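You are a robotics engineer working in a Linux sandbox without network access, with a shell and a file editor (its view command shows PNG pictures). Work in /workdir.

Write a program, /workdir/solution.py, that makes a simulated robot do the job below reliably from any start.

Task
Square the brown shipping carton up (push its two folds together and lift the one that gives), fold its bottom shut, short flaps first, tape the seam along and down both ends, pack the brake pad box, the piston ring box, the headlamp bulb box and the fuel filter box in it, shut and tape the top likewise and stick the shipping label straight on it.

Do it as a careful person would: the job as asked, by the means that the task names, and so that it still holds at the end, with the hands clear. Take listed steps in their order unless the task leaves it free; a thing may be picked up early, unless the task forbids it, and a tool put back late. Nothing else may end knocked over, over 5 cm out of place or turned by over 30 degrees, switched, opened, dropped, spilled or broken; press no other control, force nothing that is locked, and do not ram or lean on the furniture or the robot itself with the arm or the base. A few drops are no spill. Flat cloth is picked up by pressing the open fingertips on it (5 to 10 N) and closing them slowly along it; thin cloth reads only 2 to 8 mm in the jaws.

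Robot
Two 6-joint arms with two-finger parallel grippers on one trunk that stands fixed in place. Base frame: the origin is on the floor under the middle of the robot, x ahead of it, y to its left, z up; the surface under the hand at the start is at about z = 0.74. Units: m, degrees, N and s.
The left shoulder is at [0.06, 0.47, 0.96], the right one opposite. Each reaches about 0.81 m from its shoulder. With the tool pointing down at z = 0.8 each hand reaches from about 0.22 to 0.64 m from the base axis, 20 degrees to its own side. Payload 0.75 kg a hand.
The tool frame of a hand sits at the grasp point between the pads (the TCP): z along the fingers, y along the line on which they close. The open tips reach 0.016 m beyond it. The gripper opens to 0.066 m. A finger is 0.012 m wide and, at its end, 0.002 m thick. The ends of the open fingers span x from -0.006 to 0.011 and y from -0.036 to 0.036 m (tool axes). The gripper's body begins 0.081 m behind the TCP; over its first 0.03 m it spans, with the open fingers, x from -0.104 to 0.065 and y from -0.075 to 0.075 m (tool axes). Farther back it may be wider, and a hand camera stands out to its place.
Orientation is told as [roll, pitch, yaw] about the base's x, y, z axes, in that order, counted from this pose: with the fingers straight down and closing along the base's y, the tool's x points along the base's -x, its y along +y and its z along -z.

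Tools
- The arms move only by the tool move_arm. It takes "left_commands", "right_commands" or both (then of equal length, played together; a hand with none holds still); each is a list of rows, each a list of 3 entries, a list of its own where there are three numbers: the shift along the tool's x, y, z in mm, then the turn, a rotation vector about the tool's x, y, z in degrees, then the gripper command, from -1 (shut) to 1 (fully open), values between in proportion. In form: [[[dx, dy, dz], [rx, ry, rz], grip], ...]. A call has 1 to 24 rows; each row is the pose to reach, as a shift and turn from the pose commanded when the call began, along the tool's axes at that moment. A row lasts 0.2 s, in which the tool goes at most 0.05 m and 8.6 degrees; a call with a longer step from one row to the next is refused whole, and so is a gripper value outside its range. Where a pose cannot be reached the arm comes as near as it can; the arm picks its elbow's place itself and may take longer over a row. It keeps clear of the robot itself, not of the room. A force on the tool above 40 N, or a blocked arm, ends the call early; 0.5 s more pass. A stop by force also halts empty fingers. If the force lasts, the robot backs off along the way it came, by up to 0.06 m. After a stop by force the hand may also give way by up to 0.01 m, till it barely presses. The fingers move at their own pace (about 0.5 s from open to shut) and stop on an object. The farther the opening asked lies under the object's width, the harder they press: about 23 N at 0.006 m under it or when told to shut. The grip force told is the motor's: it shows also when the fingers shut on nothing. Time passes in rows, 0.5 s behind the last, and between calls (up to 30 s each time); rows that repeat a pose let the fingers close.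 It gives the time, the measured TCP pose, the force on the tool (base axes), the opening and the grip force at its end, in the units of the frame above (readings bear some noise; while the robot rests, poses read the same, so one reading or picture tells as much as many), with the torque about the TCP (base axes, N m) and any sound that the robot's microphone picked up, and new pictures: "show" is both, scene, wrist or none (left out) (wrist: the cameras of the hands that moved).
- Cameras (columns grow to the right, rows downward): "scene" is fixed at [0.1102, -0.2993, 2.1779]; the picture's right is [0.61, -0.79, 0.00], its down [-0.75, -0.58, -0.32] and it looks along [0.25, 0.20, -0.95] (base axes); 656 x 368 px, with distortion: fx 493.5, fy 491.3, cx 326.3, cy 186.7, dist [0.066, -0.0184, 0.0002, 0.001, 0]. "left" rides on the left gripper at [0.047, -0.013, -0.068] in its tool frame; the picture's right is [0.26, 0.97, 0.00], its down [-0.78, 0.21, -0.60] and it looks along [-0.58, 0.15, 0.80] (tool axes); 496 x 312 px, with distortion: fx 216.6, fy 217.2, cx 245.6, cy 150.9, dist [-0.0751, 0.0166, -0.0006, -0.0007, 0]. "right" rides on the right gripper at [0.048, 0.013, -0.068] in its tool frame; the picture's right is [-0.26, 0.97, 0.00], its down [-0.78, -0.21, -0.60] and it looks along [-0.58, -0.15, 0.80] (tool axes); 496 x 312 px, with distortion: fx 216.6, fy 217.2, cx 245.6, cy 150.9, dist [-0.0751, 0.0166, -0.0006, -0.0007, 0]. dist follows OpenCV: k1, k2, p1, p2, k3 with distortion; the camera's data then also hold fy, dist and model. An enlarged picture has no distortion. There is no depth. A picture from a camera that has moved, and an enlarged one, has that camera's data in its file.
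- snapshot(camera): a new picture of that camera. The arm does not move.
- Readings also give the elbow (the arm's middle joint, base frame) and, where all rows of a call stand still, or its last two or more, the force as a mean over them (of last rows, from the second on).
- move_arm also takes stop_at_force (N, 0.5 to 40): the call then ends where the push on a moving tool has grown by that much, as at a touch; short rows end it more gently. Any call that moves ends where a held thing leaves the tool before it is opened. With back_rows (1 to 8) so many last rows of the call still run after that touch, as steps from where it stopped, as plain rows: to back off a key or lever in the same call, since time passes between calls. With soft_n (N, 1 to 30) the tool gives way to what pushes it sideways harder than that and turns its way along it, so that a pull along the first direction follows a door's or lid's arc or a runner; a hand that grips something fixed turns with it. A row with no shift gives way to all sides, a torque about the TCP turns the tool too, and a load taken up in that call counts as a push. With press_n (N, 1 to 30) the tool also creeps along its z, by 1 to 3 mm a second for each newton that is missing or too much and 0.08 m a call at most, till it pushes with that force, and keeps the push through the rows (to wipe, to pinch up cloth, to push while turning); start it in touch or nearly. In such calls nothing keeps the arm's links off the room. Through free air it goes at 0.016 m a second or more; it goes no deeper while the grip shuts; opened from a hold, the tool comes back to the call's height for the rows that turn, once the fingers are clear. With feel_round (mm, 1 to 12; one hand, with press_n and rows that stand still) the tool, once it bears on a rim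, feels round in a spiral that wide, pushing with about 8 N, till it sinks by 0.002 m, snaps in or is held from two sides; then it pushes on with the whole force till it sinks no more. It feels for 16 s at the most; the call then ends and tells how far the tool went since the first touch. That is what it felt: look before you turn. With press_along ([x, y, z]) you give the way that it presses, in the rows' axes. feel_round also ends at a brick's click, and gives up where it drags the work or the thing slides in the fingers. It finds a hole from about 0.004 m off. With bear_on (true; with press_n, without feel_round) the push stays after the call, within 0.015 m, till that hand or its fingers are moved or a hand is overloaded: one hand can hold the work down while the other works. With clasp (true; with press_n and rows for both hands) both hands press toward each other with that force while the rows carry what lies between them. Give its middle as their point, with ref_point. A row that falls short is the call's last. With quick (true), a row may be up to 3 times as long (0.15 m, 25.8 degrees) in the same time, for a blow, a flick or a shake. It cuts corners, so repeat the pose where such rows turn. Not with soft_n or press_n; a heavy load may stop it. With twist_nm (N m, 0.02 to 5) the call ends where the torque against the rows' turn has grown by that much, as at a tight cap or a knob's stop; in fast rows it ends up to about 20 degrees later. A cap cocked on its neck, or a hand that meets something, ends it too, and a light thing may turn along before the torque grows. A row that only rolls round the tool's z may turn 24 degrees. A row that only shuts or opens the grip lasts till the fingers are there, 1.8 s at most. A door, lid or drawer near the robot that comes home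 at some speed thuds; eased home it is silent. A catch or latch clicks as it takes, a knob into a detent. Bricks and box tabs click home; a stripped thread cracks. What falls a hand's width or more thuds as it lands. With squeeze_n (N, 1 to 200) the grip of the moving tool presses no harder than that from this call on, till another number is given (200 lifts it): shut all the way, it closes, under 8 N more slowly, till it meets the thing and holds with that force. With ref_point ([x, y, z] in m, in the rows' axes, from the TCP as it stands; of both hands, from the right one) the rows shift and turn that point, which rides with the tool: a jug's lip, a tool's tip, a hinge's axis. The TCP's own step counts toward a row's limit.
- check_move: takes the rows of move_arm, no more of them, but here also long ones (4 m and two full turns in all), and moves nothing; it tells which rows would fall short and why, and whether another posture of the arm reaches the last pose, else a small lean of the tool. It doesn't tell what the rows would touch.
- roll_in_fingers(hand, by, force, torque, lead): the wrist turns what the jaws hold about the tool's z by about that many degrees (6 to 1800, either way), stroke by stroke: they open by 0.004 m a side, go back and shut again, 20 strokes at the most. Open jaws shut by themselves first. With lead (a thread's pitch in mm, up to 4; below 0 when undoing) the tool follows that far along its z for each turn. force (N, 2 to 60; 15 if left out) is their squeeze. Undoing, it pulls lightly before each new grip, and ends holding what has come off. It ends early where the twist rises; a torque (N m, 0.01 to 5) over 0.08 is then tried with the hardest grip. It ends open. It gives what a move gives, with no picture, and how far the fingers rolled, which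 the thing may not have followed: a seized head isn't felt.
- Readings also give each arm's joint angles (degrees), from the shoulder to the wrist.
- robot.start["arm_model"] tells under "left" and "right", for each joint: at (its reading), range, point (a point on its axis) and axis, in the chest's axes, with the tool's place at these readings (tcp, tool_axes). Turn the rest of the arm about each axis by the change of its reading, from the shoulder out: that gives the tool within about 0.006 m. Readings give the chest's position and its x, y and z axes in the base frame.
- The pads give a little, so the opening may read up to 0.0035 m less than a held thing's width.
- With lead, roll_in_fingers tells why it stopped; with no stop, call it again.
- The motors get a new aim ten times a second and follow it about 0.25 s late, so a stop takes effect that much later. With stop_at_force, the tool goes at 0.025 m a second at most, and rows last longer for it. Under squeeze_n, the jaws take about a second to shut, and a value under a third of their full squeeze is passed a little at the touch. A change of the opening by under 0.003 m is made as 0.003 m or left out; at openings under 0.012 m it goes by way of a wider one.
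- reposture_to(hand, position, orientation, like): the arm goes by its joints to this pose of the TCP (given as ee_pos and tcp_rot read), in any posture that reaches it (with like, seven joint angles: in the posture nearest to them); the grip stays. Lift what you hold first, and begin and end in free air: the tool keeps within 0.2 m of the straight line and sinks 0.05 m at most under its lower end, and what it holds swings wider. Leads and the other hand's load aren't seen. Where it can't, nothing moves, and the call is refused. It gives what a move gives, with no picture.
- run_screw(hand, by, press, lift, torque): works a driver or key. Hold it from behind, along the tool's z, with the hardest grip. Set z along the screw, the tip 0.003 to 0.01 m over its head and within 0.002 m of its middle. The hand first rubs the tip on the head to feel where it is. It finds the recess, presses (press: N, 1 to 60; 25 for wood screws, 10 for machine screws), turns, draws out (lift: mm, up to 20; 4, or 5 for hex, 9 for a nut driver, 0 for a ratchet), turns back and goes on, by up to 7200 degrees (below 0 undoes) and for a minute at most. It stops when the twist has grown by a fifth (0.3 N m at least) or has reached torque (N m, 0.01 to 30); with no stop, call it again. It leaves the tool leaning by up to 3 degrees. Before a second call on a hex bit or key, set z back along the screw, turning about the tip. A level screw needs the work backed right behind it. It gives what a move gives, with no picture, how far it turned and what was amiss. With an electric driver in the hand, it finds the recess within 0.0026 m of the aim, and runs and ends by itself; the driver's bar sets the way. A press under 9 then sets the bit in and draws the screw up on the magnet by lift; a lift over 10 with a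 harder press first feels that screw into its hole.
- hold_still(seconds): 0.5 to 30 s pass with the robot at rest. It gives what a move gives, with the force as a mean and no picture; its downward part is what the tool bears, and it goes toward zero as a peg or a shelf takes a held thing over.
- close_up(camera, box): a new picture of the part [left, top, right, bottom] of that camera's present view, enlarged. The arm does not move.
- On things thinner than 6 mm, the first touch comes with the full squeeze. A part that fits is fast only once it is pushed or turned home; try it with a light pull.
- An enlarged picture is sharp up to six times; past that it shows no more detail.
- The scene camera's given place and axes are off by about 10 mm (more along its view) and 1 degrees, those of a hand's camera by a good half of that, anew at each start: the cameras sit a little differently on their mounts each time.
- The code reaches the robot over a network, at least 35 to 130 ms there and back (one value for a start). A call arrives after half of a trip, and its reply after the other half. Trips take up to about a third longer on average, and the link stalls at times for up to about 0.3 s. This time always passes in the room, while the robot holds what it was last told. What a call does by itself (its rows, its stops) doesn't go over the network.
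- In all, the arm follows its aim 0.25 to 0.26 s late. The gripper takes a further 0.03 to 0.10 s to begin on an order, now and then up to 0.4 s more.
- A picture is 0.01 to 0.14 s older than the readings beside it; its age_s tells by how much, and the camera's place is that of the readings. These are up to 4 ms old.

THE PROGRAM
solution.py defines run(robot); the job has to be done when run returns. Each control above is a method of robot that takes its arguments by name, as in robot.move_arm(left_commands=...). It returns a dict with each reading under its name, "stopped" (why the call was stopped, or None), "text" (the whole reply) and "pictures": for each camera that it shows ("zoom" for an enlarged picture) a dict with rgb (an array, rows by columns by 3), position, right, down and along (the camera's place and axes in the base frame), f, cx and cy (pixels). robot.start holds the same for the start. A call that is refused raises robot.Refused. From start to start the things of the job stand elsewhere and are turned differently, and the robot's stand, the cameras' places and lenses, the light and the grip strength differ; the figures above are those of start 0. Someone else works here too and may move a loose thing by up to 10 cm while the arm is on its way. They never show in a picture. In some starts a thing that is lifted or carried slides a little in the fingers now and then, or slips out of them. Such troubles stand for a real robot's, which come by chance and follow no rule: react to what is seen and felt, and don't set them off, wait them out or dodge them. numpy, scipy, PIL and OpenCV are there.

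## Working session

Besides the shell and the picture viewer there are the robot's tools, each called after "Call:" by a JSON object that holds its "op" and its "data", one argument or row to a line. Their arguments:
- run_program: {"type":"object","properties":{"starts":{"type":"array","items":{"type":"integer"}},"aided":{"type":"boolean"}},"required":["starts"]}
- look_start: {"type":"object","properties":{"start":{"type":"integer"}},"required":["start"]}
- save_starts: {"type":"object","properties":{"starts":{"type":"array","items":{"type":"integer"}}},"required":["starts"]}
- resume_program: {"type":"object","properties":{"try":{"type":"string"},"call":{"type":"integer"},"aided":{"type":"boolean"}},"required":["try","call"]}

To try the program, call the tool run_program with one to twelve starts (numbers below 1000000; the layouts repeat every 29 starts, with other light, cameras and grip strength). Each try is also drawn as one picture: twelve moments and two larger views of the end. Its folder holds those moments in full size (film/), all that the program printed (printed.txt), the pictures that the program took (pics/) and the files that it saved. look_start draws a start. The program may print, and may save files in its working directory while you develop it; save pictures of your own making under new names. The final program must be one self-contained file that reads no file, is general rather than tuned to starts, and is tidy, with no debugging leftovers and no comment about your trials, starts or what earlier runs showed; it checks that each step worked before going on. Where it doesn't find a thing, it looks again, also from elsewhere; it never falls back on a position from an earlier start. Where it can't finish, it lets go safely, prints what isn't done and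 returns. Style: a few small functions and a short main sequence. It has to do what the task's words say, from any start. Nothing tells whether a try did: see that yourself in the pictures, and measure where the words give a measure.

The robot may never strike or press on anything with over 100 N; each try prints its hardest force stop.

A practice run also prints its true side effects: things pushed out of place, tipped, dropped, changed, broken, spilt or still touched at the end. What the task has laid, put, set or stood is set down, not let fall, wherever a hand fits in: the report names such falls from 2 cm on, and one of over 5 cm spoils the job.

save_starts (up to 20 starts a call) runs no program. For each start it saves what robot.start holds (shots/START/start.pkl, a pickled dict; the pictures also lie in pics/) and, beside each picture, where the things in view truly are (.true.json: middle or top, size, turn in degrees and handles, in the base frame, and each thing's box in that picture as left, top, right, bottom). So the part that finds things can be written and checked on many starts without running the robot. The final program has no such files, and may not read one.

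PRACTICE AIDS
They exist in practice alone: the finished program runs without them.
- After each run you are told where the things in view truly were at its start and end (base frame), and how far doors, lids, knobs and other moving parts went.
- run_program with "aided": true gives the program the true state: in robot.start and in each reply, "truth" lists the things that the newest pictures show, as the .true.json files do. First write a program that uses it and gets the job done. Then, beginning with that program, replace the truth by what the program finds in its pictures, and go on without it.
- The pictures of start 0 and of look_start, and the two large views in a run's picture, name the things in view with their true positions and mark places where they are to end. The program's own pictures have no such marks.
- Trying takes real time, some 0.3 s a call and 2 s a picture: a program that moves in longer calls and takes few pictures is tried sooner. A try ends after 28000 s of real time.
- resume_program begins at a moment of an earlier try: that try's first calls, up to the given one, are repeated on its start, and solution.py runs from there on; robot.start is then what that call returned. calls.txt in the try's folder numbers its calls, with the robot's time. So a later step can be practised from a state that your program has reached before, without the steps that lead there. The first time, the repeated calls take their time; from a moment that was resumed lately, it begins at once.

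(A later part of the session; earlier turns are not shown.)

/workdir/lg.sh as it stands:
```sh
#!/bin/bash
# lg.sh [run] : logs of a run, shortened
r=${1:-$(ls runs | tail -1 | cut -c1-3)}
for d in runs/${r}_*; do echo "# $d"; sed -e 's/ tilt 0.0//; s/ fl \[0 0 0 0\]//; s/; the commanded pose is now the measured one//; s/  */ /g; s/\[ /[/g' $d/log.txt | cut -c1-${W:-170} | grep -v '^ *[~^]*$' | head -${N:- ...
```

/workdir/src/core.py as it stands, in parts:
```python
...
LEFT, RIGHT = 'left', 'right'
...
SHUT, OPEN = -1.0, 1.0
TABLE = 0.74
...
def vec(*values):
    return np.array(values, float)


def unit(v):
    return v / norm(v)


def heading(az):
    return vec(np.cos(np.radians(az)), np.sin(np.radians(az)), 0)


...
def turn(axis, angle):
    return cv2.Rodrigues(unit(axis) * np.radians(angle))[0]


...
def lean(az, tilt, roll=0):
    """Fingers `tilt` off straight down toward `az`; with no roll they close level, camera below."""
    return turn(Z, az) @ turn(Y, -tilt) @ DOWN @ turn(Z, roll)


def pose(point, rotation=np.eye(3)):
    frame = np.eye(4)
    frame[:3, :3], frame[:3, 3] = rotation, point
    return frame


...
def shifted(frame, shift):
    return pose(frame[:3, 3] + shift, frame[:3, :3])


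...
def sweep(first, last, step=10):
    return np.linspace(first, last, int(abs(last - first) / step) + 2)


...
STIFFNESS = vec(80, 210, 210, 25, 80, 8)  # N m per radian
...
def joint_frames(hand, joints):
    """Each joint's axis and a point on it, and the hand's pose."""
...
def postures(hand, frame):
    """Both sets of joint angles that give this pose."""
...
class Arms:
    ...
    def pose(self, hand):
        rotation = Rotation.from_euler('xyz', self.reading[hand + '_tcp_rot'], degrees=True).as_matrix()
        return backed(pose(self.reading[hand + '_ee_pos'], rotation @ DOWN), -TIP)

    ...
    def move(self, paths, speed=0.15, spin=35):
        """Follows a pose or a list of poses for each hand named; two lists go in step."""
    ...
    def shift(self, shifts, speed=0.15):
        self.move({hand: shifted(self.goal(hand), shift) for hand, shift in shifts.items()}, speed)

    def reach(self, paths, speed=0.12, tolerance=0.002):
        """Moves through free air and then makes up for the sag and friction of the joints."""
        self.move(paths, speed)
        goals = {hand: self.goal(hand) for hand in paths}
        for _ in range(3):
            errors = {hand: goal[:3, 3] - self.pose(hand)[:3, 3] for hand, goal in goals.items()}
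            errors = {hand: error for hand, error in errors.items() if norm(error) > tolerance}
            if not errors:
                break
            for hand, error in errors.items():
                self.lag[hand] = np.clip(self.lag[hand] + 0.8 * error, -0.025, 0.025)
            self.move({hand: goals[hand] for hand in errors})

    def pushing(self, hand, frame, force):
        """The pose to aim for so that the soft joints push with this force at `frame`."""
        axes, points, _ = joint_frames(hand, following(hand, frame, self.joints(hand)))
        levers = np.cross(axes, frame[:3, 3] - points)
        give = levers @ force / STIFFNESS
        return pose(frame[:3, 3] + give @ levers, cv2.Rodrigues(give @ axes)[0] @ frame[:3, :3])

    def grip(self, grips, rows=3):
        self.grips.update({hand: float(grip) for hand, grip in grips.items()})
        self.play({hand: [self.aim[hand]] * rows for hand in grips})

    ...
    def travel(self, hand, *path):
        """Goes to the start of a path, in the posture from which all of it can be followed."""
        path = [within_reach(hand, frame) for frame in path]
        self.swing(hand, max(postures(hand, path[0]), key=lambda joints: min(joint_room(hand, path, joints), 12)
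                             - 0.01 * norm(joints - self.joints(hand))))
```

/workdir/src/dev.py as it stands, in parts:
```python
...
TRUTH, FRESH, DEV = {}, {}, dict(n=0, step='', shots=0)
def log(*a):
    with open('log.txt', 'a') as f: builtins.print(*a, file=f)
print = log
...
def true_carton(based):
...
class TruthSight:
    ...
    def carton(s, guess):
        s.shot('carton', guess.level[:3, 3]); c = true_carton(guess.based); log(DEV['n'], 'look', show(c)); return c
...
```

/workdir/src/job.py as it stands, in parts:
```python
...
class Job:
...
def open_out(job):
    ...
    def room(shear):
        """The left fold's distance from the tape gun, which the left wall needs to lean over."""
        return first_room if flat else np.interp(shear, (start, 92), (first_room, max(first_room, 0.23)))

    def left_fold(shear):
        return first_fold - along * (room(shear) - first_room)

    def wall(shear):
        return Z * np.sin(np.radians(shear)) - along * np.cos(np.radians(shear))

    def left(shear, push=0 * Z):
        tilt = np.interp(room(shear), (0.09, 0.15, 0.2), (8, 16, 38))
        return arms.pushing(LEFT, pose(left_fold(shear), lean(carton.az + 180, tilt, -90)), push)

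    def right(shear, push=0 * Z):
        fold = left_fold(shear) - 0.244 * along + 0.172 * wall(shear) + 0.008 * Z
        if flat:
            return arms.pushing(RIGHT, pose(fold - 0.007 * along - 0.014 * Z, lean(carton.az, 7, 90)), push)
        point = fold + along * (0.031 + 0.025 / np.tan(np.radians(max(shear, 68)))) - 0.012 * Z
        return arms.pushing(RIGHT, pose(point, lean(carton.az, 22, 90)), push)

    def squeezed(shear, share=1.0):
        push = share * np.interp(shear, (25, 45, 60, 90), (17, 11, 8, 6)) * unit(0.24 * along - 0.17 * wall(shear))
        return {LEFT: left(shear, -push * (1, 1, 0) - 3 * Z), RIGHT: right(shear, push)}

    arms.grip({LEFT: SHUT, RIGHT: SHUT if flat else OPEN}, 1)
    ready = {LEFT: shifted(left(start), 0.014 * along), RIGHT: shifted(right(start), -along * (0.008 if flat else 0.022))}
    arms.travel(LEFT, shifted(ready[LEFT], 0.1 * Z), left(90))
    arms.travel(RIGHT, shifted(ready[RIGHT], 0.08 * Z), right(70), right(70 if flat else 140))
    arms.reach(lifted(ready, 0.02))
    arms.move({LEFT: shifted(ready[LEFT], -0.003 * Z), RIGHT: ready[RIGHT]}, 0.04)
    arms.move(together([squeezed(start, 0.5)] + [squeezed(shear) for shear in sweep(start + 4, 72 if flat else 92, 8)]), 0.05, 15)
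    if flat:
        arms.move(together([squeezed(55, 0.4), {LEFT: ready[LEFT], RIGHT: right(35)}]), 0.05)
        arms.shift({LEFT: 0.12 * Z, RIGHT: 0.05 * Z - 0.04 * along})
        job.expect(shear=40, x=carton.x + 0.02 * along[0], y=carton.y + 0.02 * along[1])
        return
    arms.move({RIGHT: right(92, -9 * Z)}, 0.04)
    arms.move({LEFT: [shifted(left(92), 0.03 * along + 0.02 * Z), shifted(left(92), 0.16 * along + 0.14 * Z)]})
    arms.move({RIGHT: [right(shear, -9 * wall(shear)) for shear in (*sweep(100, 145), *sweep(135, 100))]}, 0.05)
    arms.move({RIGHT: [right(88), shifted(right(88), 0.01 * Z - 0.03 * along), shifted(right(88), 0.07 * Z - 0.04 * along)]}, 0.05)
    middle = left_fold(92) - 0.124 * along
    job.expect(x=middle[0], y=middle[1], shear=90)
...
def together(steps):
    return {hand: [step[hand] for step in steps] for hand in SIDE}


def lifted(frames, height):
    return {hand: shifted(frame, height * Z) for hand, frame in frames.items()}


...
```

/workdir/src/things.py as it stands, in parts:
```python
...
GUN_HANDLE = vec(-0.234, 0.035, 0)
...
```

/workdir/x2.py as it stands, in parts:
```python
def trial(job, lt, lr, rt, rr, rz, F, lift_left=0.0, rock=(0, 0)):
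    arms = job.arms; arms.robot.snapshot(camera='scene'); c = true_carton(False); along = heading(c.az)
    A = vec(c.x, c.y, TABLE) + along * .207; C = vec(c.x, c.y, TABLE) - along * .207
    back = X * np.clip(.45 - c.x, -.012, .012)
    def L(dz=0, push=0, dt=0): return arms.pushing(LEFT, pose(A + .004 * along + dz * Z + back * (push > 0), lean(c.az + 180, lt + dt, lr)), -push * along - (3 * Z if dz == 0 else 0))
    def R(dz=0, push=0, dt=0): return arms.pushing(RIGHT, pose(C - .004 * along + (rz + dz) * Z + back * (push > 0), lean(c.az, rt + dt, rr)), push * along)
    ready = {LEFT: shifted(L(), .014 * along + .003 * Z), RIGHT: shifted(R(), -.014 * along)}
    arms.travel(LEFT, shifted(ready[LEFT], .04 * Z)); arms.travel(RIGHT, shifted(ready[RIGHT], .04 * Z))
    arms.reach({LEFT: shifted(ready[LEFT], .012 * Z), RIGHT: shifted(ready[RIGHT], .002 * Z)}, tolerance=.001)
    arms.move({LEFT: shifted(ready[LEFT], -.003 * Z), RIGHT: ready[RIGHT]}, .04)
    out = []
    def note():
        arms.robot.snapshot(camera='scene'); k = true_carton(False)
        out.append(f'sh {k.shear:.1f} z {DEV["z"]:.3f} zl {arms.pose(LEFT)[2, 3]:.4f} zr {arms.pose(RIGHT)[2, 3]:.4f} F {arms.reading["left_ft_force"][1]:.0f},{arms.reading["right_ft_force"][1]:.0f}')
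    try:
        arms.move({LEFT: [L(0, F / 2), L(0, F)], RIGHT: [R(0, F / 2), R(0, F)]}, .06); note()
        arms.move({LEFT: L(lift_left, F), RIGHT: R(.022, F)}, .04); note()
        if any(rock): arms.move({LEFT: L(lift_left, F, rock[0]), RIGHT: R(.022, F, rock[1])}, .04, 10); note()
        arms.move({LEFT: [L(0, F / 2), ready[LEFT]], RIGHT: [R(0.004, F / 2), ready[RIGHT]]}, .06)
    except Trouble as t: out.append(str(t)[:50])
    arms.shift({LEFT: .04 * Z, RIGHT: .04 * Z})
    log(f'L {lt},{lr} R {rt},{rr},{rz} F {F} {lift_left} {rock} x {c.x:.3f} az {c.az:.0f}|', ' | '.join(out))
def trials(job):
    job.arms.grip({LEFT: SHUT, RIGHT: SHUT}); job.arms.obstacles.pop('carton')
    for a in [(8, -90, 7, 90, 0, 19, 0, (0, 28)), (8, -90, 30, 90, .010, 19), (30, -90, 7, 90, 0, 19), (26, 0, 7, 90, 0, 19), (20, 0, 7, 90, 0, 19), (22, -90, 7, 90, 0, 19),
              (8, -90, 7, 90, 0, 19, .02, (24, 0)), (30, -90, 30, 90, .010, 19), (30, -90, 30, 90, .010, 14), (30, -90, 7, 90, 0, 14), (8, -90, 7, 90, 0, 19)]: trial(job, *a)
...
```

```bash
cd /workdir; sed -n 52,60p runs/059_start8/calls.txt | cut -c1-250; ls runs/059_start8/film; python3 - <<'E'
exec(open('src/core.py').read())
np.set_printoptions(precision=3,suppress=True)
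for h,f in ((LEFT,pose(vec(.43,.15,.74),lean(277,26,0))),(LEFT,pose(vec(.43,.15,.74),lean(277,8,-90))),(LEFT,pose(vec(.43,.15,.74),lean(277,30,-90))),(RIGHT,pose(vec(.47,-.27,.74),lean(97,7,90)))):
    q=postures(h,f)[0]; ax,pt,_=joint_frames(h,q); J=np.cross(ax,f[:3,3]-pt); C=J.T@(J/STIFFNESS[:,None]); print(q.round(), (C*1000).round(2).tolist(), 'Kzz',np.linalg.inv(C)[2,2].round())
E
```

```text
52 62.9 s move_arm
53 63.8 s move_arm
54 64.8 s move_arm
55 65.6 s move_arm
56 66.6 s move_arm
57 67.5 s move_arm
58 68.5 s move_arm
59 69.8 s move_arm
60 70.8 s move_arm
00_0s.png
01_6s.png
02_21s.png
03_35s.png
04_44s.png
05_56s.png
06_71s.png
07_85s.png
08_92s.png
09_110s.png
10_123s.png
11_143s.png
[ 32.  37. 102.  42.  30. -86.] [[2.63, 1.01, 0.89], [1.01, 2.4, -0.73], [0.89, -0.73, 1.51]] Kzz 1544.0
[38. 40. 90.  8. 44. 40.] [[2.59, 1.12, 0.77], [1.12, 2.9, -0.73], [0.77, -0.73, 1.45]] Kzz 1337.0
[ 31.  37. 104.  53.  30.  -7.] [[2.65, 1.05, 0.89], [1.05, 2.34, -0.72], [0.89, -0.72, 1.52]] Kzz 1566.0
[23. 38. 96. 10. 45.  9.] [[2.02, -0.73, 0.83], [-0.73, 3.15, 0.47], [0.83, 0.47, 1.24]] Kzz 1447.0
```

View /workdir/runs/059_start8/film.png

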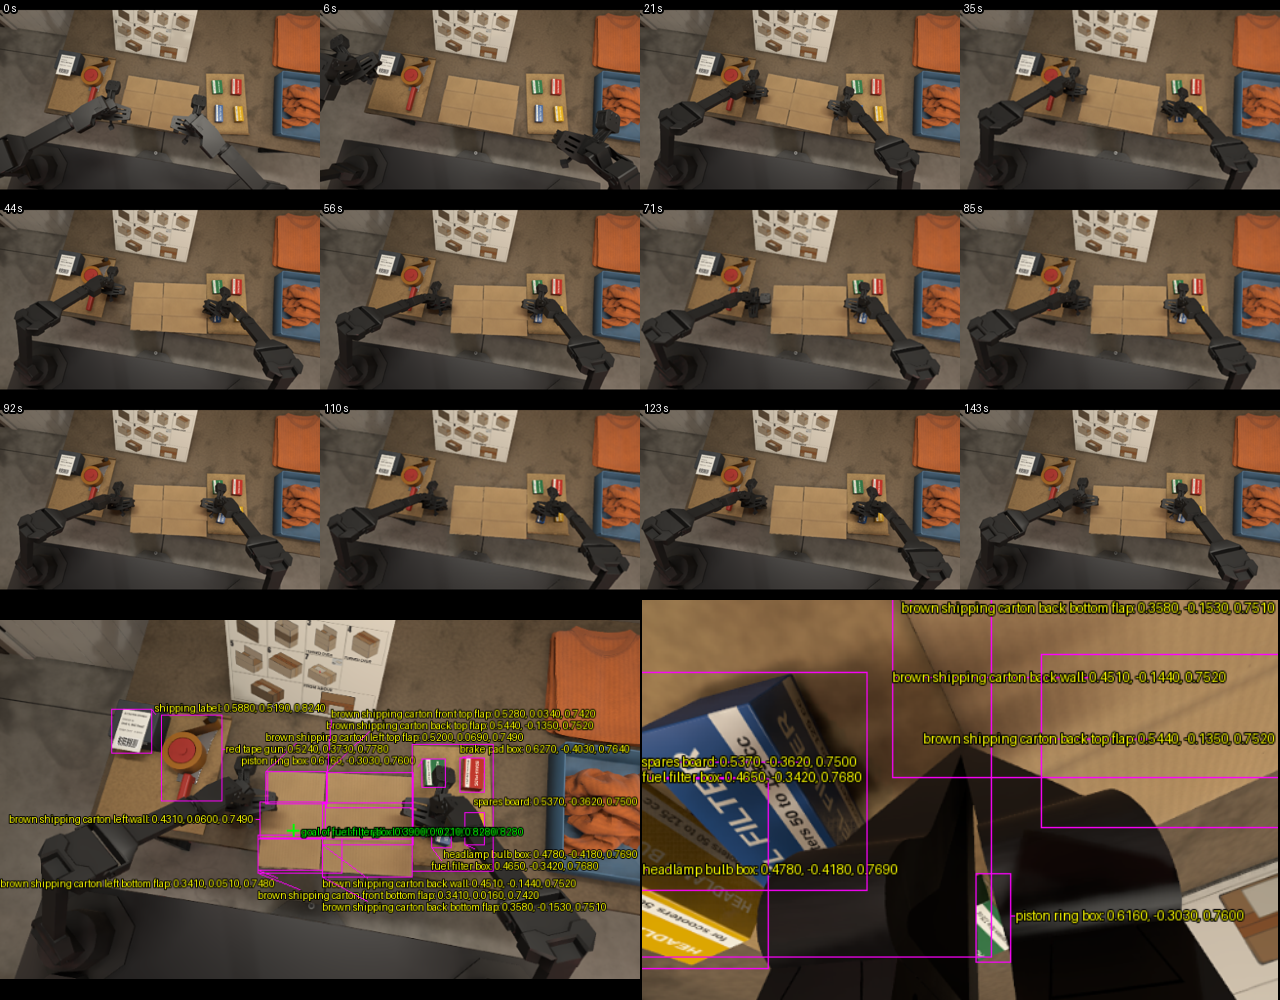

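```bash
cd /workdir; python3 - <<'E'
s=open('src/core.py').read()
s=s.replace("np.clip(self.lag[hand] + 0.8 * error, -0.025, 0.025)","np.clip(self.lag[hand] + 0.8 * error, (-0.015, -0.015, -0.001), (0.015, 0.015, 0.025))")
open('src/core.py','w').write(s)
s=open('x2.py').read()
s=s.replace("back = X * np.clip(.45 - c.x, -.012, .012)","home = DEV.setdefault('home', vec(c.x, c.y - .04, 0)); back = np.clip(home - vec(c.x, c.y, 0), -.02, .02) - .005 * X")
a=s.index("    for a in [("); b=s.index("STEPS")
s=s[:a]+'''    for a in [(8, -90, 7, 90, 0, 17), (8, -90, 7, 90, 0, 20), (8, -90, 7, 90, 0, 19, 0, (0, 28)), (8, -90, 7, 90, 0, 19, .02, (24, 0)), (16, -90, 7, 90, 0, 18), (22, -90, 7, 90, 0, 18), (30, -90, 7, 90, 0, 18), (24, 0, 7, 90, 0, 18),
              (8, -90, 16, 90, 0, 18), (8, -90, 22, 90, 0, 18), (22, -90, 22, 90, 0, 18), (8, -90, 7, 90, 0, 18)]: trial(job, *a)
'''+s[b:]
s=s.replace("out.append(f'sh {k.shear:.1f} z {DEV[\"z\"]:.3f} zl {arms.pose(LEFT)[2, 3]:.4f} zr {arms.pose(RIGHT)[2, 3]:.4f} F","out.append(f'{k.shear:.1f} z{(DEV[\"z\"]-.74)*1e3:.0f} l{(arms.pose(LEFT)[2, 3]-.74)*1e3:.0f} r{(arms.pose(RIGHT)[2, 3]-.74)*1e3:.0f} F")
open('x2.py','w').write(s)
E
./b.py -x x2.py
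```

```text
(no output)
```

Call:
{"op": "run_program", "data": {
  "starts": [19,24],
  "aided": true
}}

```text
start 19: the program ran to its end; ended at 158 s after 157 calls; force stops 1, the hardest at 40 N; side effects: tape gun is still touched; picture: runs/060_start19/film.png
truly, at the start (base frame, m): brake pad box middle [0.667, -0.485, 0.764], turned -172.0 degrees; brown shipping carton inside top [0.375, 0.025, 0.828], turned -90.0 degrees; piston ring box middle [0.647, -0.387, 0.76], turned -165.0 degrees; headlamp bulb box middle [0.52, -0.515, 0.769], turned -167.0 degrees; fuel filter box middle [0.5, -0.417, 0.768], turned -170.0 degrees; shipping label middle [0.505, 0.422, 0.824], turned -90.0 degrees; brown shipping carton left bottom flap middle [0.33, 0.06, 0.749], turned to 0.0 degrees (shut 90.0, open 0.0); brown shipping carton left wall middle [0.42, 0.06, 0.749], turned to 2.0 degrees (shut 90.0, open 0.0); brown shipping carton front bottom flap middle [0.326, 0.025, 0.742], turned to 0.0 degrees (shut 90.0, open 0.0); brown shipping carton left top flap middle [0.51, 0.06, 0.749], turned to 0.0 degrees (shut 90.0, open 0.0); spares board middle [0.574, -0.453, 0.75], turned 102.0 degrees; brown shipping carton front top flap middle [0.514, 0.025, 0.742], turned to 0.0 degrees (shut 90.0, open 0.0); red tape gun middle [0.444, 0.275, 0.778], turned 0.0 degrees; brown shipping carton back bottom flap middle [0.326, -0.145, 0.752], turned to 0.0 degrees (shut 90.0, open 0.0); brown shipping carton back wall middle [0.42, -0.145, 0.752], turned to 178.0 degrees (shut 90.0, open 0.0); brown shipping carton right wall middle [0.42, -0.18, 0.745], turned to 2.0 degrees (shut 90.0, open 0.0)
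truly, at the end (base frame, m): brake pad box middle [0.667, -0.485, 0.764], turned -172.0 degrees; brown shipping carton inside top [0.43, 0.07, 0.828], turned -90.0 degrees; piston ring box middle [0.647, -0.387, 0.76], turned -165.0 degrees; headlamp bulb box middle [0.52, -0.515, 0.769], turned -167.0 degrees; fuel filter box middle [0.5, -0.417, 0.768], turned -170.0 degrees; shipping label middle [0.505, 0.423, 0.824], turned -90.0 degrees; red tape gun middle [0.426, 0.288, 0.778], turned 23.0 degrees; brown shipping carton right wall middle [0.475, -0.135, 0.745], turned to 2.0 degrees (shut 90.0, open 0.0); brown shipping carton left wall middle [0.475, 0.106, 0.749], turned to 2.0 degrees (shut 90.0, open 0.0); tape board middle [0.445, 0.341, 0.75], turned -90.0 degrees; brown shipping carton right bottom flap middle [0.385, -0.135, 0.745], turned to 0.1 degrees (shut 90.0, open 0.0); brown shipping carton back wall middle [0.475, -0.099, 0.752], turned to 178.0 degrees (shut 90.0, open 0.0); brown shipping carton left top flap middle [0.565, 0.106, 0.749], turned to -0.1 degrees (shut 90.0, open 0.0); brown shipping carton left bottom flap middle [0.385, 0.105, 0.749], turned to 0.0 degrees (shut 90.0, open 0.0); brown shipping carton back top flap middle [0.569, -0.099, 0.751], turned to 0.2 degrees (shut 90.0, open 0.0); brown shipping carton back bottom flap middle [0.381, -0.1, 0.751], turned to 0.2 degrees (shut 90.0, open 0.0)
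truly, parts that move: brown shipping carton left bottom flap turns from 90 (shut) to 0 (open) degrees: 0 at the start, 0 to 0 on the way, 0 at the end; brown shipping carton left wall turns from 90 (shut) to 0 (open) degrees: 2 at the start, 2 to 10.1 on the way, 2 at the end; brown shipping carton front bottom flap turns from 90 (shut) to 0 (open) degrees: 0 at the start, 0 to 0.3 on the way, 0.2 at the end; brown shipping carton left top flap turns from 90 (shut) to 0 (open) degrees: 0 at the start, -0.1 to 0 on the way, -0.1 at the end; brown shipping carton front top flap turns from 90 (shut) to 0 (open) degrees: 0 at the start, 0 to 0.7 on the way, 0.3 at the end; brown shipping carton back bottom flap turns from 90 (shut) to 0 (open) degrees: 0 at the start, 0 to 0.2 on the way, 0.2 at the end; brown shipping carton back wall turns from 90 (shut) to 0 (open) degrees: 178 at the start, 169.9 to 178 on the way, 178 at the end; brown shipping carton right wall turns from 90 (shut) to 0 (open) degrees: 2 at the start, 2 to 10.1 on the way, 2 at the end

start 24: the program ran to its end; ended at 5 s after 5 calls; force stops 0; side effects: none; picture: runs/060_start24/film.png
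truly, at the start (base frame, m): brake pad box middle [0.67, -0.547, 0.764], turned 174.0 degrees; brown shipping carton inside top [0.375, 0.025, 0.828], turned -90.0 degrees; piston ring box middle [0.672, -0.447, 0.76], turned -179.0 degrees; headlamp bulb box middle [0.52, -0.543, 0.769], turned 179.0 degrees; fuel filter box middle [0.522, -0.443, 0.768], turned 176.0 degrees; shipping label middle [0.505, 0.422, 0.824], turned -90.0 degrees; brown shipping carton left bottom flap middle [0.33, 0.06, 0.749], turned to 0.0 degrees (shut 90.0, open 0.0); brown shipping carton left wall middle [0.42, 0.06, 0.749], turned to 2.0 degrees (shut 90.0, open 0.0); brown shipping carton front bottom flap middle [0.326, 0.025, 0.742], turned to 0.0 degrees (shut 90.0, open 0.0); brown shipping carton right wall middle [0.42, -0.18, 0.745], turned to 2.0 degrees (shut 90.0, open 0.0); brown shipping carton right top flap middle [0.51, -0.18, 0.745], turned to -0.0 degrees (shut 90.0, open 0.0); brown shipping carton back wall middle [0.42, -0.145, 0.752], turned to 178.0 degrees (shut 90.0, open 0.0); spares board middle [0.586, -0.495, 0.75], turned 88.0 degrees; brown shipping carton left top flap middle [0.51, 0.06, 0.749], turned to 0.0 degrees (shut 90.0, open 0.0); brown shipping carton back bottom flap middle [0.326, -0.145, 0.752], turned to 0.0 degrees (shut 90.0, open 0.0); brown shipping carton back top flap middle [0.514, -0.145, 0.752], turned to 0.0 degrees (shut 90.0, open 0.0)
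truly, at the end (base frame, m): brake pad box middle [0.67, -0.547, 0.764], turned 174.0 degrees; brown shipping carton inside top [0.375, 0.025, 0.828], turned -90.0 degrees; piston ring box middle [0.672, -0.447, 0.76], turned -179.0 degrees; headlamp bulb box middle [0.52, -0.543, 0.769], turned 179.0 degrees; fuel filter box middle [0.522, -0.443, 0.768], turned 176.0 degrees; shipping label middle [0.505, 0.422, 0.824], turned -90.0 degrees; spares board middle [0.586, -0.495, 0.75], turned 88.0 degrees; brown shipping carton right wall middle [0.42, -0.18, 0.745], turned to 2.0 degrees (shut 90.0, open 0.0); brown shipping carton right top flap middle [0.51, -0.18, 0.745], turned to -0.0 degrees (shut 90.0, open 0.0); brown shipping carton back wall middle [0.42, -0.145, 0.752], turned to 178.0 degrees (shut 90.0, open 0.0); brown shipping carton back top flap middle [0.514, -0.145, 0.752], turned to 0.0 degrees (shut 90.0, open 0.0); brown shipping carton back bottom flap middle [0.326, -0.145, 0.752], turned to 0.0 degrees (shut 90.0, open 0.0)
truly, parts that move: brown shipping carton left bottom flap turns from 90 (shut) to 0 (open) degrees: 0 at the start, 0 to 0 on the way, 0 at the end; brown shipping carton left wall turns from 90 (shut) to 0 (open) degrees: 2 at the start, 2 to 2 on the way, 2 at the end; brown shipping carton front bottom flap turns from 90 (shut) to 0 (open) degrees: 0 at the start, 0 to 0 on the way, 0 at the end; brown shipping carton right wall turns from 90 (shut) to 0 (open) degrees: 2 at the start, 2 to 2 on the way, 2 at the end; brown shipping carton right top flap turns from 90 (shut) to 0 (open) degrees: -0 at the start, -0 to -0 on the way, -0 at the end; brown shipping carton back wall turns from 90 (shut) to 0 (open)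 degrees: 178 at the start, 178 to 178 on the way, 178 at the end; brown shipping carton left top flap turns from 90 (shut) to 0 (open) degrees: 0 at the start, 0 to 0 on the way, 0 at the end; brown shipping carton back bottom flap turns from 90 (shut) to 0 (open) degrees: 0 at the start, 0 to 0 on the way, 0 at the end
```

```bash
cd /workdir; W=260 ./lg.sh 060;  W=260 ./lg.sh 061
```

```text
# runs/060_start19
== 0 survey call 1 t=0.0
== 1 trials call 4 t=3.3
L 8,-90 R 7,90,0 F 17 0.0 (0, 0) x 0.420 az 90| 2.0 z6 l2 r0 F 25,-16 | 2.0 z14 l1 r16 F 22,-16
L 8,-90 R 7,90,0 F 20 0.0 (0, 0) x 0.422 az 90| 2.0 z6 l1 r0 F 28,-21 | 7.9 z16 l1 r17 F 26,-19
L 8,-90 R 7,90,0 F 19 0 (0, 28) x 0.422 az 90| 2.0 z7 l3 r1 F 26,-20 | 2.0 z14 l2 r15 F 24,-20 | 2.0 z21 l2 r28 F 23,-19
L 8,-90 R 7,90,0 F 19 0.02 (24, 0) x 0.423 az 90| 2.0 z6 l2 r3 F 26,-20 | 2.0 z15 l7 r15 F 16,-18 | 10.1 z21 l15 r16 F 13,-17
L 16,-90 R 7,90,0 F 18 0.0 (0, 0) x 0.423 az 90| 2.0 z7 l2 r3 F 24,-19 | 2.0 z14 l1 r16 F 20,-18
L 22,-90 R 7,90,0 F 18 0.0 (0, 0) x 0.425 az 89| 2.1 z7 l2 r2 F 22,-18 | 7.1 z15 l2 r17 F 20,-16
L 30,-90 R 7,90,0 F 18 0.0 (0, 0) x 0.426 az 88| 2.0 z7 l8 r3 F 1,-2 | 2.0 z7 l8 r21 F 2,1
L 24,0 R 7,90,0 F 18 0.0 (0, 0) x 0.441 az 83| 2.0 z7 l11 r1 F 0,0 | 2.0 z7 l11 r23 F -1,-0
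L 8,-90 R 16,90,0 F 18 0.0 (0, 0) x 0.478 az 90| 2.0 z7 l9 r0 F 2,-12 | 2.0 z14 l9 r14 F 6,-9
L 8,-90 R 22,90,0 F 18 0.0 (0, 0) x 0.475 az 90| 2.0 z7 l8 r0 F 3,-9 | 2.0 z15 l9 r17 F 7,-7
 NOTE 157 stopped in row 2 (left hand): the force on the tool passed its limit at 40 N (the readings are from after the stop)
 File "solution.py", line 225, in play
 self.call('move_arm', rows, **commands)
 File "solution.py", line 213, in call
 raise Trouble(self.reading['stopped'])
<run_path>.Trouble: stopped in row 2 (left hand): the force on the tool passed its limit at 40 N (the readings are from after the stop)
== end call 157 t 158.3
# runs/060_start24
== 0 survey call 1 t=0.0
 File "solution.py", line 654, in gun
 def gun(s): s.shot('gun'); return true_gun()
 File "solution.py", line 629, in true_gun
 t = TRUTH['red tape gun']; h = np.array(t['handles'][0]); d = unit(np.array(t['centre']) - h)
KeyError: 'red tape gun'
== end call 5 t 4.5
# runs/061_*sed: can't read runs/061_*/log.txt: No such file or directory
```

```bash
cd /workdir; python3 - <<'E'
s=open('src/job.py').read()
a=s.index("    def left(shear, push=0 * Z):"); b=s.index("    def right(shear")
s=s[:a]+'''    def left(shear, push=0 * Z, rock=0):
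        tilt = np.interp(room(shear), (0.14, 0.2), (8, 38)) if not flat else 8 + rock
        return arms.pushing(LEFT, pose(left_fold(shear), lean(carton.az + 180, tilt, -90)), push)

'''+s[b:]
a=s.index("    def squeezed("); b=s.index("    arms.grip({LEFT: SHUT, RIGHT: SHUT if")
s=s[:a]+'''    def squeezed(shear, share=1.0, rock=0):
        push = share * np.interp(shear, (25, 45, 60, 90), (18, 11, 8, 6)) * unit(0.24 * along - 0.17 * wall(shear))
        return {LEFT: left(shear, -push * (1, 1, 0) - 3 * Z, rock), RIGHT: right(shear, push)}

'''+s[b:]
a=s.index("    arms.move(together([squeezed(start, 0.5)]"); b=s.index("        arms.shift({LEFT: 0.12")
s=s[:a]+'''    arms.move(together([squeezed(start, 0.5), squeezed(start)]), 0.06)
    if flat:
        # The card gives when the finger's flank lies square on the left fold, so the hand rocks through that angle.
        arms.move(together([lifted(squeezed(start + 4, rock=rock), 0.042) for rock in (0, 25, 10)]), 0.05, 12)
    arms.move(together([squeezed(shear) for shear in sweep(max(start, 26), 72 if flat else 92, 8)]), 0.05, 15)
    if flat:
        arms.move(together([squeezed(55, 0.4), {LEFT: ready[LEFT], RIGHT: right(35)}]), 0.05)
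'''+s[b:]
open('src/job.py','w').write(s)
s=open('src/dev.py').read()
s=s.replace("""    t = TRUTH['red tape gun']; h =""","""    if 'red tape gun' not in TRUTH:
        t = TRUTH['shipping label']; L = pose(vec(*t['centre'][:2], .778), turn(Z, t['yaw'] + 90)); return L @ pose(vec(-.155, -.164, 0) - GUN_HANDLE)
    t = TRUTH['red tape gun']; h =""")
open('src/dev.py','w').write(s)
E
./b.py -l 1 -v square_up -c 10; python3 dry2.py 7 27
```

```text
7 {'x': 0.386, 'y': 0.012, 'az': 40.452} end call 30 t 62
     square_up: r hits brake  7
27 {'x': 0.435, 'y': 0.063, 'az': 47.657} end call 29 t 62
     square_up: l hits handle 16, r hits brake  1, r leans 13
```

Call:
{"op": "run_program", "data": {
  "starts": [7],
  "aided": true
}}

```text
start 7: the program ran to its end; ended at 90 s after 83 calls; force stops 0; side effects: none; picture: runs/061_start7/film.png
truly, at the start (base frame, m): brake pad box middle [0.404, -0.366, 0.764], turned -7.0 degrees; brown shipping carton inside top [0.393, -0.004, 0.828], turned -99.0 degrees; piston ring box middle [0.399, -0.466, 0.76], turned 0.0 degrees; headlamp bulb box middle [0.554, -0.373, 0.769], turned -2.0 degrees; fuel filter box middle [0.549, -0.473, 0.768], turned -5.0 degrees; shipping label middle [0.533, 0.414, 0.824], turned -89.0 degrees; brown shipping carton back bottom flap middle [0.317, -0.163, 0.752], turned to 0.0 degrees (shut 90.0, open 0.0); brown shipping carton back wall middle [0.409, -0.179, 0.752], turned to 178.0 degrees (shut 90.0, open 0.0); brown shipping carton left bottom flap middle [0.354, 0.038, 0.749], turned to 0.0 degrees (shut 90.0, open 0.0); brown shipping carton front bottom flap middle [0.344, 0.004, 0.742], turned to 0.0 degrees (shut 90.0, open 0.0); brown shipping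 carton back top flap middle [0.502, -0.194, 0.752], turned to 0.0 degrees (shut 90.0, open 0.0); brown shipping carton left wall middle [0.442, 0.024, 0.749], turned to 2.0 degrees (shut 90.0, open 0.0); spares board middle [0.487, -0.42, 0.75], turned -93.0 degrees; brown shipping carton left top flap middle [0.531, 0.009, 0.749], turned to 0.0 degrees (shut 90.0, open 0.0); brown shipping carton front top flap middle [0.529, -0.026, 0.742], turned to 0.0 degrees (shut 90.0, open 0.0); red tape gun middle [0.473, 0.266, 0.778], turned 1.0 degrees
truly, at the end (base frame, m): brake pad box middle [0.405, -0.367, 0.764], turned -7.0 degrees; brown shipping carton inside top [0.409, -0.123, 0.843], turned -91.0 degrees; piston ring box middle [0.394, -0.465, 0.76], turned 0.0 degrees; fuel filter box middle [0.549, -0.475, 0.768], turned -5.0 degrees; shipping label middle [0.533, 0.414, 0.824], turned -89.0 degrees; spares board middle [0.487, -0.422, 0.75], turned -93.0 degrees; brown shipping carton right wall middle [0.452, -0.337, 0.786], turned to 2.0 degrees (shut 90.0, open 0.0); brown shipping carton right top flap middle [0.542, -0.339, 0.789], turned to 1.0 degrees (shut 90.0, open 0.0); brown shipping carton back wall middle [0.452, -0.301, 0.788], turned to 178.0 degrees (shut 90.0, open 0.0); brown shipping carton back top flap middle [0.546, -0.303, 0.791], turned to -0.7 degrees (shut 90.0, open 0.0); brown shipping carton back bottom flap middle [0.358, -0.3, 0.786], turned to 0.3 degrees (shut 90.0, open 0.0); orange work t-shirt middle [0.532, -0.843, 0.788], its own corners (two of the hem, then the upper outer ends) [[0.531, -0.715, 0.754], [0.557, -0.851, 0.746], [0.41, -0.74, 0.745], [0.597, -0.764, 0.745]], the middle of its top edge [0.503,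 -0.972, 0.749], 13% lying open; laundry basket middle [0.515, -0.845, 0.782], turned -90.0 degrees; brown shipping carton left wall middle [0.457, -0.098, 0.76], turned to 2.0 degrees (shut 90.0, open 0.0); brown shipping carton front top flap middle [0.55, -0.136, 0.76], turned to 0.1 degrees (shut 90.0, open 0.0); brown shipping carton front bottom flap middle [0.362, -0.132, 0.756], turned to 1.2 degrees (shut 90.0, open 0.0)
truly, parts that move: brown shipping carton back bottom flap turns from 90 (shut) to 0 (open) degrees: 0 at the start, 0 to 0.4 on the way, 0.3 at the end; brown shipping carton back wall turns from 90 (shut) to 0 (open) degrees: 178 at the start, 177.8 to 178 on the way, 178 at the end; brown shipping carton left bottom flap turns from 90 (shut) to 0 (open) degrees: 0 at the start, -0.8 to 0 on the way, -0.8 at the end; brown shipping carton front bottom flap turns from 90 (shut) to 0 (open) degrees: 0 at the start, 0 to 1.2 on the way, 1.2 at the end; brown shipping carton back top flap turns from 90 (shut) to 0 (open) degrees: 0 at the start, -1 to 0 on the way, -0.7 at the end; brown shipping carton left wall turns from 90 (shut) to 0 (open) degrees: 2 at the start, 2 to 2.2 on the way, 2 at the end; brown shipping carton left top flap turns from 90 (shut) to 0 (open) degrees: 0 at the start, -0.4 to 0.3 on the way, 0 at the end; brown shipping carton front top flap turns from 90 (shut) to 0 (open) degrees: 0 at the start, -0.2 to 0.7 on the way, 0.1 at the end
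```

```bash
cd /workdir; N=48 ./lg.sh
```

```text
# runs/061_start7
== 0 survey call 1 t=0.0
== 1 square_up call 5 t=5.6
6 look (0.423,-0.095,0.747) az 81 sh 2 lying
 8 L [395 99 546] F[-1 -4 5] g0 R [-304 26 443] F[1 -1 -2] g0 (0.423,-0.095,0.747) az 81 sh 2 lying
 17 reached L [223 1 17] F[-2 -3 2] g0 R [-222 1 15] F[0 1 1] g0 (0.423,-0.095,0.747) az 81 sh 2 lying
 19 L [223 1 -4] F[-1 -2 2] g0 R [-222 -1 3] F[-5 5 24] g0 (0.423,-0.095,0.747) az 81 sh 2 lying
 21 L [204 8 -4] F[25 11 5] g0 R [-208 2 -1] F[-22 8 9] g0 (0.425,-0.097,0.746) az 80 sh 2 lying
 23 L [203 7 19] F[11 -10 -1] g0 R [-208 2 41] F[-17 0 -4] g0 (0.422,-0.098,0.779) az 81 sh 2 lying tilt 0.8
 25 L [204 6 23] F[15 2 -5] g0 R [-208 3 42] F[-13 0 -4] g0 (0.422,-0.097,0.781) az 81 sh 2 lying tilt 1.0
 27 L [204 7 26] F[17 3 -3] g0 R [-208 3 43] F[-16 -1 -4] g0 (0.424,-0.097,0.783) az 81 sh 2 lying tilt 0.8
 29 L [198 8 -5] F[15 4 10] g0 R [-201 3 98] F[-24 1 2] g0 (0.435,-0.085,0.796) az 81 sh 2 lying
 NOTE 30 stopped in row 5 (right hand): the arm was blocked
 31 L [195 9 -5] F[3 4 0] g0 R [-197 3 125] F[1 -3 0] g0 (0.444,-0.078,0.81) az 83 sh 2 lying tilt 0.2
Trying again to square the carton up: stopped in row 5 (right hand): the arm was blocked
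34 look (0.428,-0.264,0.777) az 95 sh 2 lying tilt 1.1
 36 L [350 -90 137] F[-5 -6 -2] g0 R [-92 12 370] F[0 -1 -3] g0 (0.428,-0.264,0.777) az 95 sh 2 lying tilt 1.3
 43 reached L [221 -1 18] F[11 8 1] g0 R [-222 0 15] F[-1 -3 2] g0 (0.429,-0.264,0.777) az 95 sh 2 lying tilt 1.4 fl [0 0 0 1]
 45 L [222 -1 -4] F[-5 -3 9] g0 R [-222 0 2] F[-1 5 20] g0 (0.429,-0.264,0.777) az 95 sh 2 lying tilt 1.4 fl [0 0 0 1]
 47 L [200 13 -3] F[34 10 6] g0 R [-220 -1 3] F[-26 4 19] g0 (0.433,-0.264,0.777) az 94 sh 2 lying tilt 1.0 fl [0 -1 0 1]
 49 L [197 12 -2] F[-11 -19 -11] g0 R [-213 0 41] F[-17 -1 1] g0 (0.430,-0.251,0.796) az 94 sh 2 lying tilt 0.2 fl [0 -1 0 1]
 51 L [201 13 35] F[32 11 -1] g0 R [-217 1 41] F[-20 -3 0] g0 (0.441,-0.252,0.814) az 91 sh 2 lying tilt 0.6 fl [0 -1 0 1]
 53 L [188 13 -3] F[21 5 7] g0 R [-205 1 96] F[-19 1 4] g0 (0.436,-0.241,0.823) az 91 sh 2 lying fl [0 -1 0 1]
 NOTE 54 stopped in row 6 (right hand): the arm was blocked (hand on something outside)
 55 L [183 13 -3] F[3 1 1] g0 R [-198 0 132] F[-1 -2 3] g0 (0.437,-0.235,0.837) az 92 sh 2 lying fl [0 -1 0 1]
Trying again to square the carton up: stopped in row 6 (right hand): the arm was blocked (hand on something outside)
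58 look (0.442,-0.244,0.775) az 91 sh 2 lying tilt 1.2 fl [0 -1 0 1]
 60 L [255 -107 159] F[1 1 -3] g0 R [-269 7 132] F[1 1 -1] g0 (0.442,-0.244,0.775) az 91 sh 2 lying tilt 1.2 fl [0 -1 0 1]
 67 reached L [222 0 16] F[-2 -2 1] g0 R [-222 0 13] F[0 -1 2] g0 (0.442,-0.244,0.775) az 91 sh 2 lying tilt 1.2 fl [0 -1 0 1]
 69 L [221 -1 -4] F[-2 -3 4] g0 R [-223 -1 2] F[-2 6 24] g0 (0.442,-0.244,0.775) az 91 sh 2 lying tilt 1.2 fl [0 -1 0 1]
 71 L [201 6 -3] F[35 13 10] g0 R [-220 -1 3] F[-26 10 24] g0 (0.442,-0.245,0.775) az 91 sh 2 lying tilt 1.0 fl [0 -1 0 1]
 73 L [197 5 -2] F[-6 -20 -7] g0 R [-215 2 39] F[-17 1 -1] g0 (0.437,-0.235,0.794) az 92 sh 2 lying tilt 0.5 fl [0 -1 0 1]
 75 L [201 6 34] F[30 11 -2] g0 R [-218 1 40] F[-17 -1 -1] g0 (0.450,-0.232,0.812) az 88 sh 2 lying tilt 0.2 fl [0 -1 0 1]
 77 L [189 6 -3] F[19 2 10] g0 R [-206 1 94] F[-21 1 4] g0 (0.450,-0.222,0.821) az 88 sh 2 lying tilt 0.1 fl [0 -1 0 1]
 NOTE 78 stopped in row 6 (right hand): the arm was blocked (hand on something outside)
 79 L [186 7 -3] F[2 2 0] g0 R [-200 1 127] F[-1 -2 2] g0 (0.453,-0.217,0.831) az 89 sh 2 lying fl [0 -1 0 1]
Trying again to square the carton up: stopped in row 6 (right hand): the arm was blocked (hand on something outside)
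83 look (0.454,-0.218,0.773) az 89 sh 2 lying tilt 1.3 fl [0 -1 0 1]
 File "solution.py", line 489, in square_up
 until(lambda: abs(job.look().shear - 90) < 7, lambda: open_out(job), 'square the carton up', tries=3)
 File "solution.py", line 409, in until
 raise Trouble(f'could not {what}')
<run_path>.Trouble: could not square the carton up
== end call 83 t 90.0
```

```bash
cd /workdir; cat > x2.py <<'E'
def trial(job, seq, F=18):
    arms = job.arms; arms.robot.snapshot(camera='scene'); c = true_carton(False); along = heading(c.az)
    A = vec(c.x, c.y, TABLE) + along * .207; C = vec(c.x, c.y, TABLE) - along * .207
    home = DEV.setdefault('home', vec(c.x, c.y + .02, 0)); back = np.clip(home - vec(c.x, c.y, 0), -.02, .02) - .005 * X
    def L(dz=0, push=0, t=8): return arms.pushing(LEFT, pose(A + .004 * along + dz * Z + back * (push > 0), lean(c.az + 180, t, -90)), -push * along - (3 * Z if dz == 0 else 0))
    def R(dz=0, push=0, t=7): return arms.pushing(RIGHT, pose(C - .004 * along + dz * Z + back * (push > 0), lean(c.az, t, 90)), push * along)
    ready = {LEFT: shifted(L(), .014 * along + .003 * Z), RIGHT: shifted(R(), -.010 * along + .003 * Z)}
    arms.travel(LEFT, shifted(ready[LEFT], .05 * Z)); arms.travel(RIGHT, shifted(ready[RIGHT], .05 * Z))
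    arms.reach(lifted(ready, .014), tolerance=.001)
    arms.move({LEFT: shifted(ready[LEFT], -.003 * Z), RIGHT: ready[RIGHT]}, .04)
    out = []
    def note():
        arms.robot.snapshot(camera='scene'); k = true_carton(False); l, r = arms.pose(LEFT), arms.pose(RIGHT)
        out.append(f'{k.shear:.1f} z{(DEV["z"]-.74)*1e3:.0f} l{(l[2, 3]-.74)*1e3:.0f} r{(r[2, 3]-.74)*1e3:.0f} t{np.degrees(np.arcsin(-l[:3,2]@along)):.0f},{np.degrees(np.arcsin(r[:3,2]@along)):.0f} d{(l[:3,3]-r[:3,3])@along*1e3:.0f} F{arms.reading["left_ft_force"][1]:.0f},{arms.reading["right_ft_force"][1]:.0f}')
        return k.shear
    try:
        arms.move({LEFT: [L(0, F / 2), L(0, F)], RIGHT: [R(0, F / 2), R(0, F)]}, .06); note()
        for zl, zr, tl, tr in seq:
            arms.move({LEFT: L(zl, F, tl), RIGHT: R(zr, F, tr)}, .05, 12)
            if note() > 4: break
        arms.move({LEFT: [L(zl, 9), L(0, 9), ready[LEFT]], RIGHT: [R(zr, 9), R(0.008, 9), shifted(ready[RIGHT], .006 * Z)]}, .06)
    except Trouble as t: out.append(str(t)[:50])
    arms.shift({LEFT: .05 * Z, RIGHT: .05 * Z})
    log(f'F {F} x {c.x:.3f} y {c.y:.3f} az {c.az:.0f}', *['\n    ' + o for o in out])
def trials(job):
    job.arms.grip({LEFT: SHUT, RIGHT: SHUT}); job.arms.obstacles.pop('carton')
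    trial(job, [(.05, .05, t, 7) for t in (8, 25, 33, 41, 49)])
    trial(job, [(.05, .05, 8, t) for t in (7, 20, 28, 36)], 20)
    trial(job, [(.05, .05, t, t - 4) for t in (8, 22, 28, 34, 42)], 20)
    trial(job, [(0, .02, 8, 7), (0, .03, 16, 7)], 21)
STEPS = (survey, trials)
E
./b.py -x x2.py
```

```text
(no output)
```

Call:
{"op": "run_program", "data": {
  "starts": [7],
  "aided": true
}}

```text
start 7: the program ran to its end; ended at 92 s after 86 calls; force stops 0; side effects: none; picture: runs/062_start7/film.png
truly, at the start (base frame, m): brake pad box middle [0.404, -0.366, 0.764], turned -7.0 degrees; brown shipping carton inside top [0.393, -0.004, 0.828], turned -99.0 degrees; piston ring box middle [0.399, -0.466, 0.76], turned 0.0 degrees; headlamp bulb box middle [0.554, -0.373, 0.769], turned -2.0 degrees; fuel filter box middle [0.549, -0.473, 0.768], turned -5.0 degrees; shipping label middle [0.533, 0.414, 0.824], turned -89.0 degrees; brown shipping carton back bottom flap middle [0.317, -0.163, 0.752], turned to 0.0 degrees (shut 90.0, open 0.0); brown shipping carton back wall middle [0.409, -0.179, 0.752], turned to 178.0 degrees (shut 90.0, open 0.0); brown shipping carton left bottom flap middle [0.354, 0.038, 0.749], turned to 0.0 degrees (shut 90.0, open 0.0); brown shipping carton front bottom flap middle [0.344, 0.004, 0.742], turned to 0.0 degrees (shut 90.0, open 0.0); brown shipping carton back top flap middle [0.502, -0.194, 0.752], turned to 0.0 degrees (shut 90.0, open 0.0); brown shipping carton left wall middle [0.442, 0.024, 0.749], turned to 2.0 degrees (shut 90.0, open 0.0); spares board middle [0.487, -0.42, 0.75], turned -93.0 degrees; brown shipping carton left top flap middle [0.531, 0.009, 0.749],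 turned to 0.0 degrees (shut 90.0, open 0.0); brown shipping carton front top flap middle [0.529, -0.026, 0.742], turned to 0.0 degrees (shut 90.0, open 0.0); red tape gun middle [0.473, 0.266, 0.778], turned 1.0 degrees
truly, at the end (base frame, m): brake pad box middle [0.404, -0.367, 0.764], turned -7.0 degrees; brown shipping carton inside top [0.394, 0.016, 0.828], turned -98.0 degrees; piston ring box middle [0.399, -0.466, 0.76], turned 0.0 degrees; headlamp bulb box middle [0.554, -0.374, 0.769], turned -2.0 degrees; fuel filter box middle [0.549, -0.474, 0.768], turned -5.0 degrees; shipping label middle [0.533, 0.414, 0.824], turned -89.0 degrees; red tape gun middle [0.467, 0.268, 0.778], turned -1.0 degrees; brown shipping carton left wall middle [0.443, 0.044, 0.749], turned to 2.0 degrees (shut 90.0, open 0.0); brown shipping carton right wall middle [0.408, -0.193, 0.745], turned to 2.0 degrees (shut 90.0, open 0.0); brown shipping carton left bottom flap middle [0.354, 0.058, 0.749], turned to 0.1 degrees (shut 90.0, open 0.0); brown shipping carton right bottom flap middle [0.319, -0.18, 0.745], turned to -0.0 degrees (shut 90.0, open 0.0); brown shipping carton back wall middle [0.413, -0.159, 0.752], turned to 178.0 degrees (shut 90.0, open 0.0); brown shipping carton left top flap middle [0.532, 0.031, 0.749], turned to -0.1 degrees (shut 90.0, open 0.0); spares board middle [0.487, -0.421, 0.75], turned -93.0 degrees; brown shipping carton back bottom flap middle [0.32, -0.145, 0.751], turned to 0.2 degrees (shut 90.0, open 0.0); brown shipping carton front bottom flap middle [0.345, 0.023, 0.742], turned to 0.1 degrees (shut 90.0, open 0.0)
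truly, parts that move: brown shipping carton back bottom flap turns from 90 (shut) to 0 (open) degrees: 0 at the start, 0 to 0.2 on the way, 0.2 at the end; brown shipping carton back wall turns from 90 (shut) to 0 (open) degrees: 178 at the start, 178 to 178 on the way, 178 at the end; brown shipping carton left bottom flap turns from 90 (shut) to 0 (open) degrees: 0 at the start, 0 to 0.1 on the way, 0.1 at the end; brown shipping carton front bottom flap turns from 90 (shut) to 0 (open) degrees: 0 at the start, 0 to 0.1 on the way, 0.1 at the end; brown shipping carton back top flap turns from 90 (shut) to 0 (open) degrees: 0 at the start, 0 to 0.1 on the way, 0 at the end; brown shipping carton left wall turns from 90 (shut) to 0 (open) degrees: 2 at the start, 2 to 2 on the way, 2 at the end; brown shipping carton left top flap turns from 90 (shut) to 0 (open) degrees: 0 at the start, -0.1 to 0 on the way, -0.1 at the end; brown shipping carton front top flap turns from 90 (shut) to 0 (open) degrees: 0 at the start, 0 to 0.5 on the way, 0.4 at the end
```

```bash
cd /workdir; ./lg.sh
```

```text
# runs/062_start7
== 0 survey call 1 t=0.0
== 1 trials call 5 t=5.6
F 18 x 0.423 y -0.095 az 81 
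 2.0 z7 l3 r5 t11,9 d413 F18,-20 
 2.0 z42 l35 r43 t11,9 d413 F17,-18 
 2.0 z46 l43 r44 t27,9 d413 F13,-18 
 2.0 z48 l46 r44 t35,9 d415 F14,-18 
 2.0 z54 l58 r45 t44,9 d416 F17,-17 
 2.0 z60 l68 r45 t52,9 d416 F20,-18
F 20 x 0.425 y -0.082 az 80 
 2.0 z6 l3 r5 t11,9 d413 F28,-22 
 2.0 z41 l35 r43 t11,9 d412 F20,-19 
 2.0 z45 l36 r49 t11,22 d410 F19,-17 
 2.0 z47 l36 r53 t12,30 d409 F18,-17 
 2.0 z50 l37 r59 t12,38 d409 F17,-18
F 20 x 0.423 y -0.076 az 81 
 2.0 z6 l2 r5 t11,9 d413 F30,-23 
 2.0 z41 l35 r43 t11,6 d413 F19,-20 
 2.0 z48 l42 r49 t25,20 d411 F14,-18 
 2.0 z49 l44 r50 t31,26 d411 F15,-19 
 2.0 z53 l47 r55 t37,32 d411 F17,-19 
 2.0 z61 l58 r59 t44,40 d413 F19,-20
F 21 x 0.424 y -0.076 az 81 
 2.0 z7 l3 r6 t11,9 d413 F32,-23 
 2.0 z10 l3 r13 t11,9 d413 F27,-20 
 2.0 z16 l3 r24 t19,9 d412 F21,-19
== end call 86 t 92.0
```

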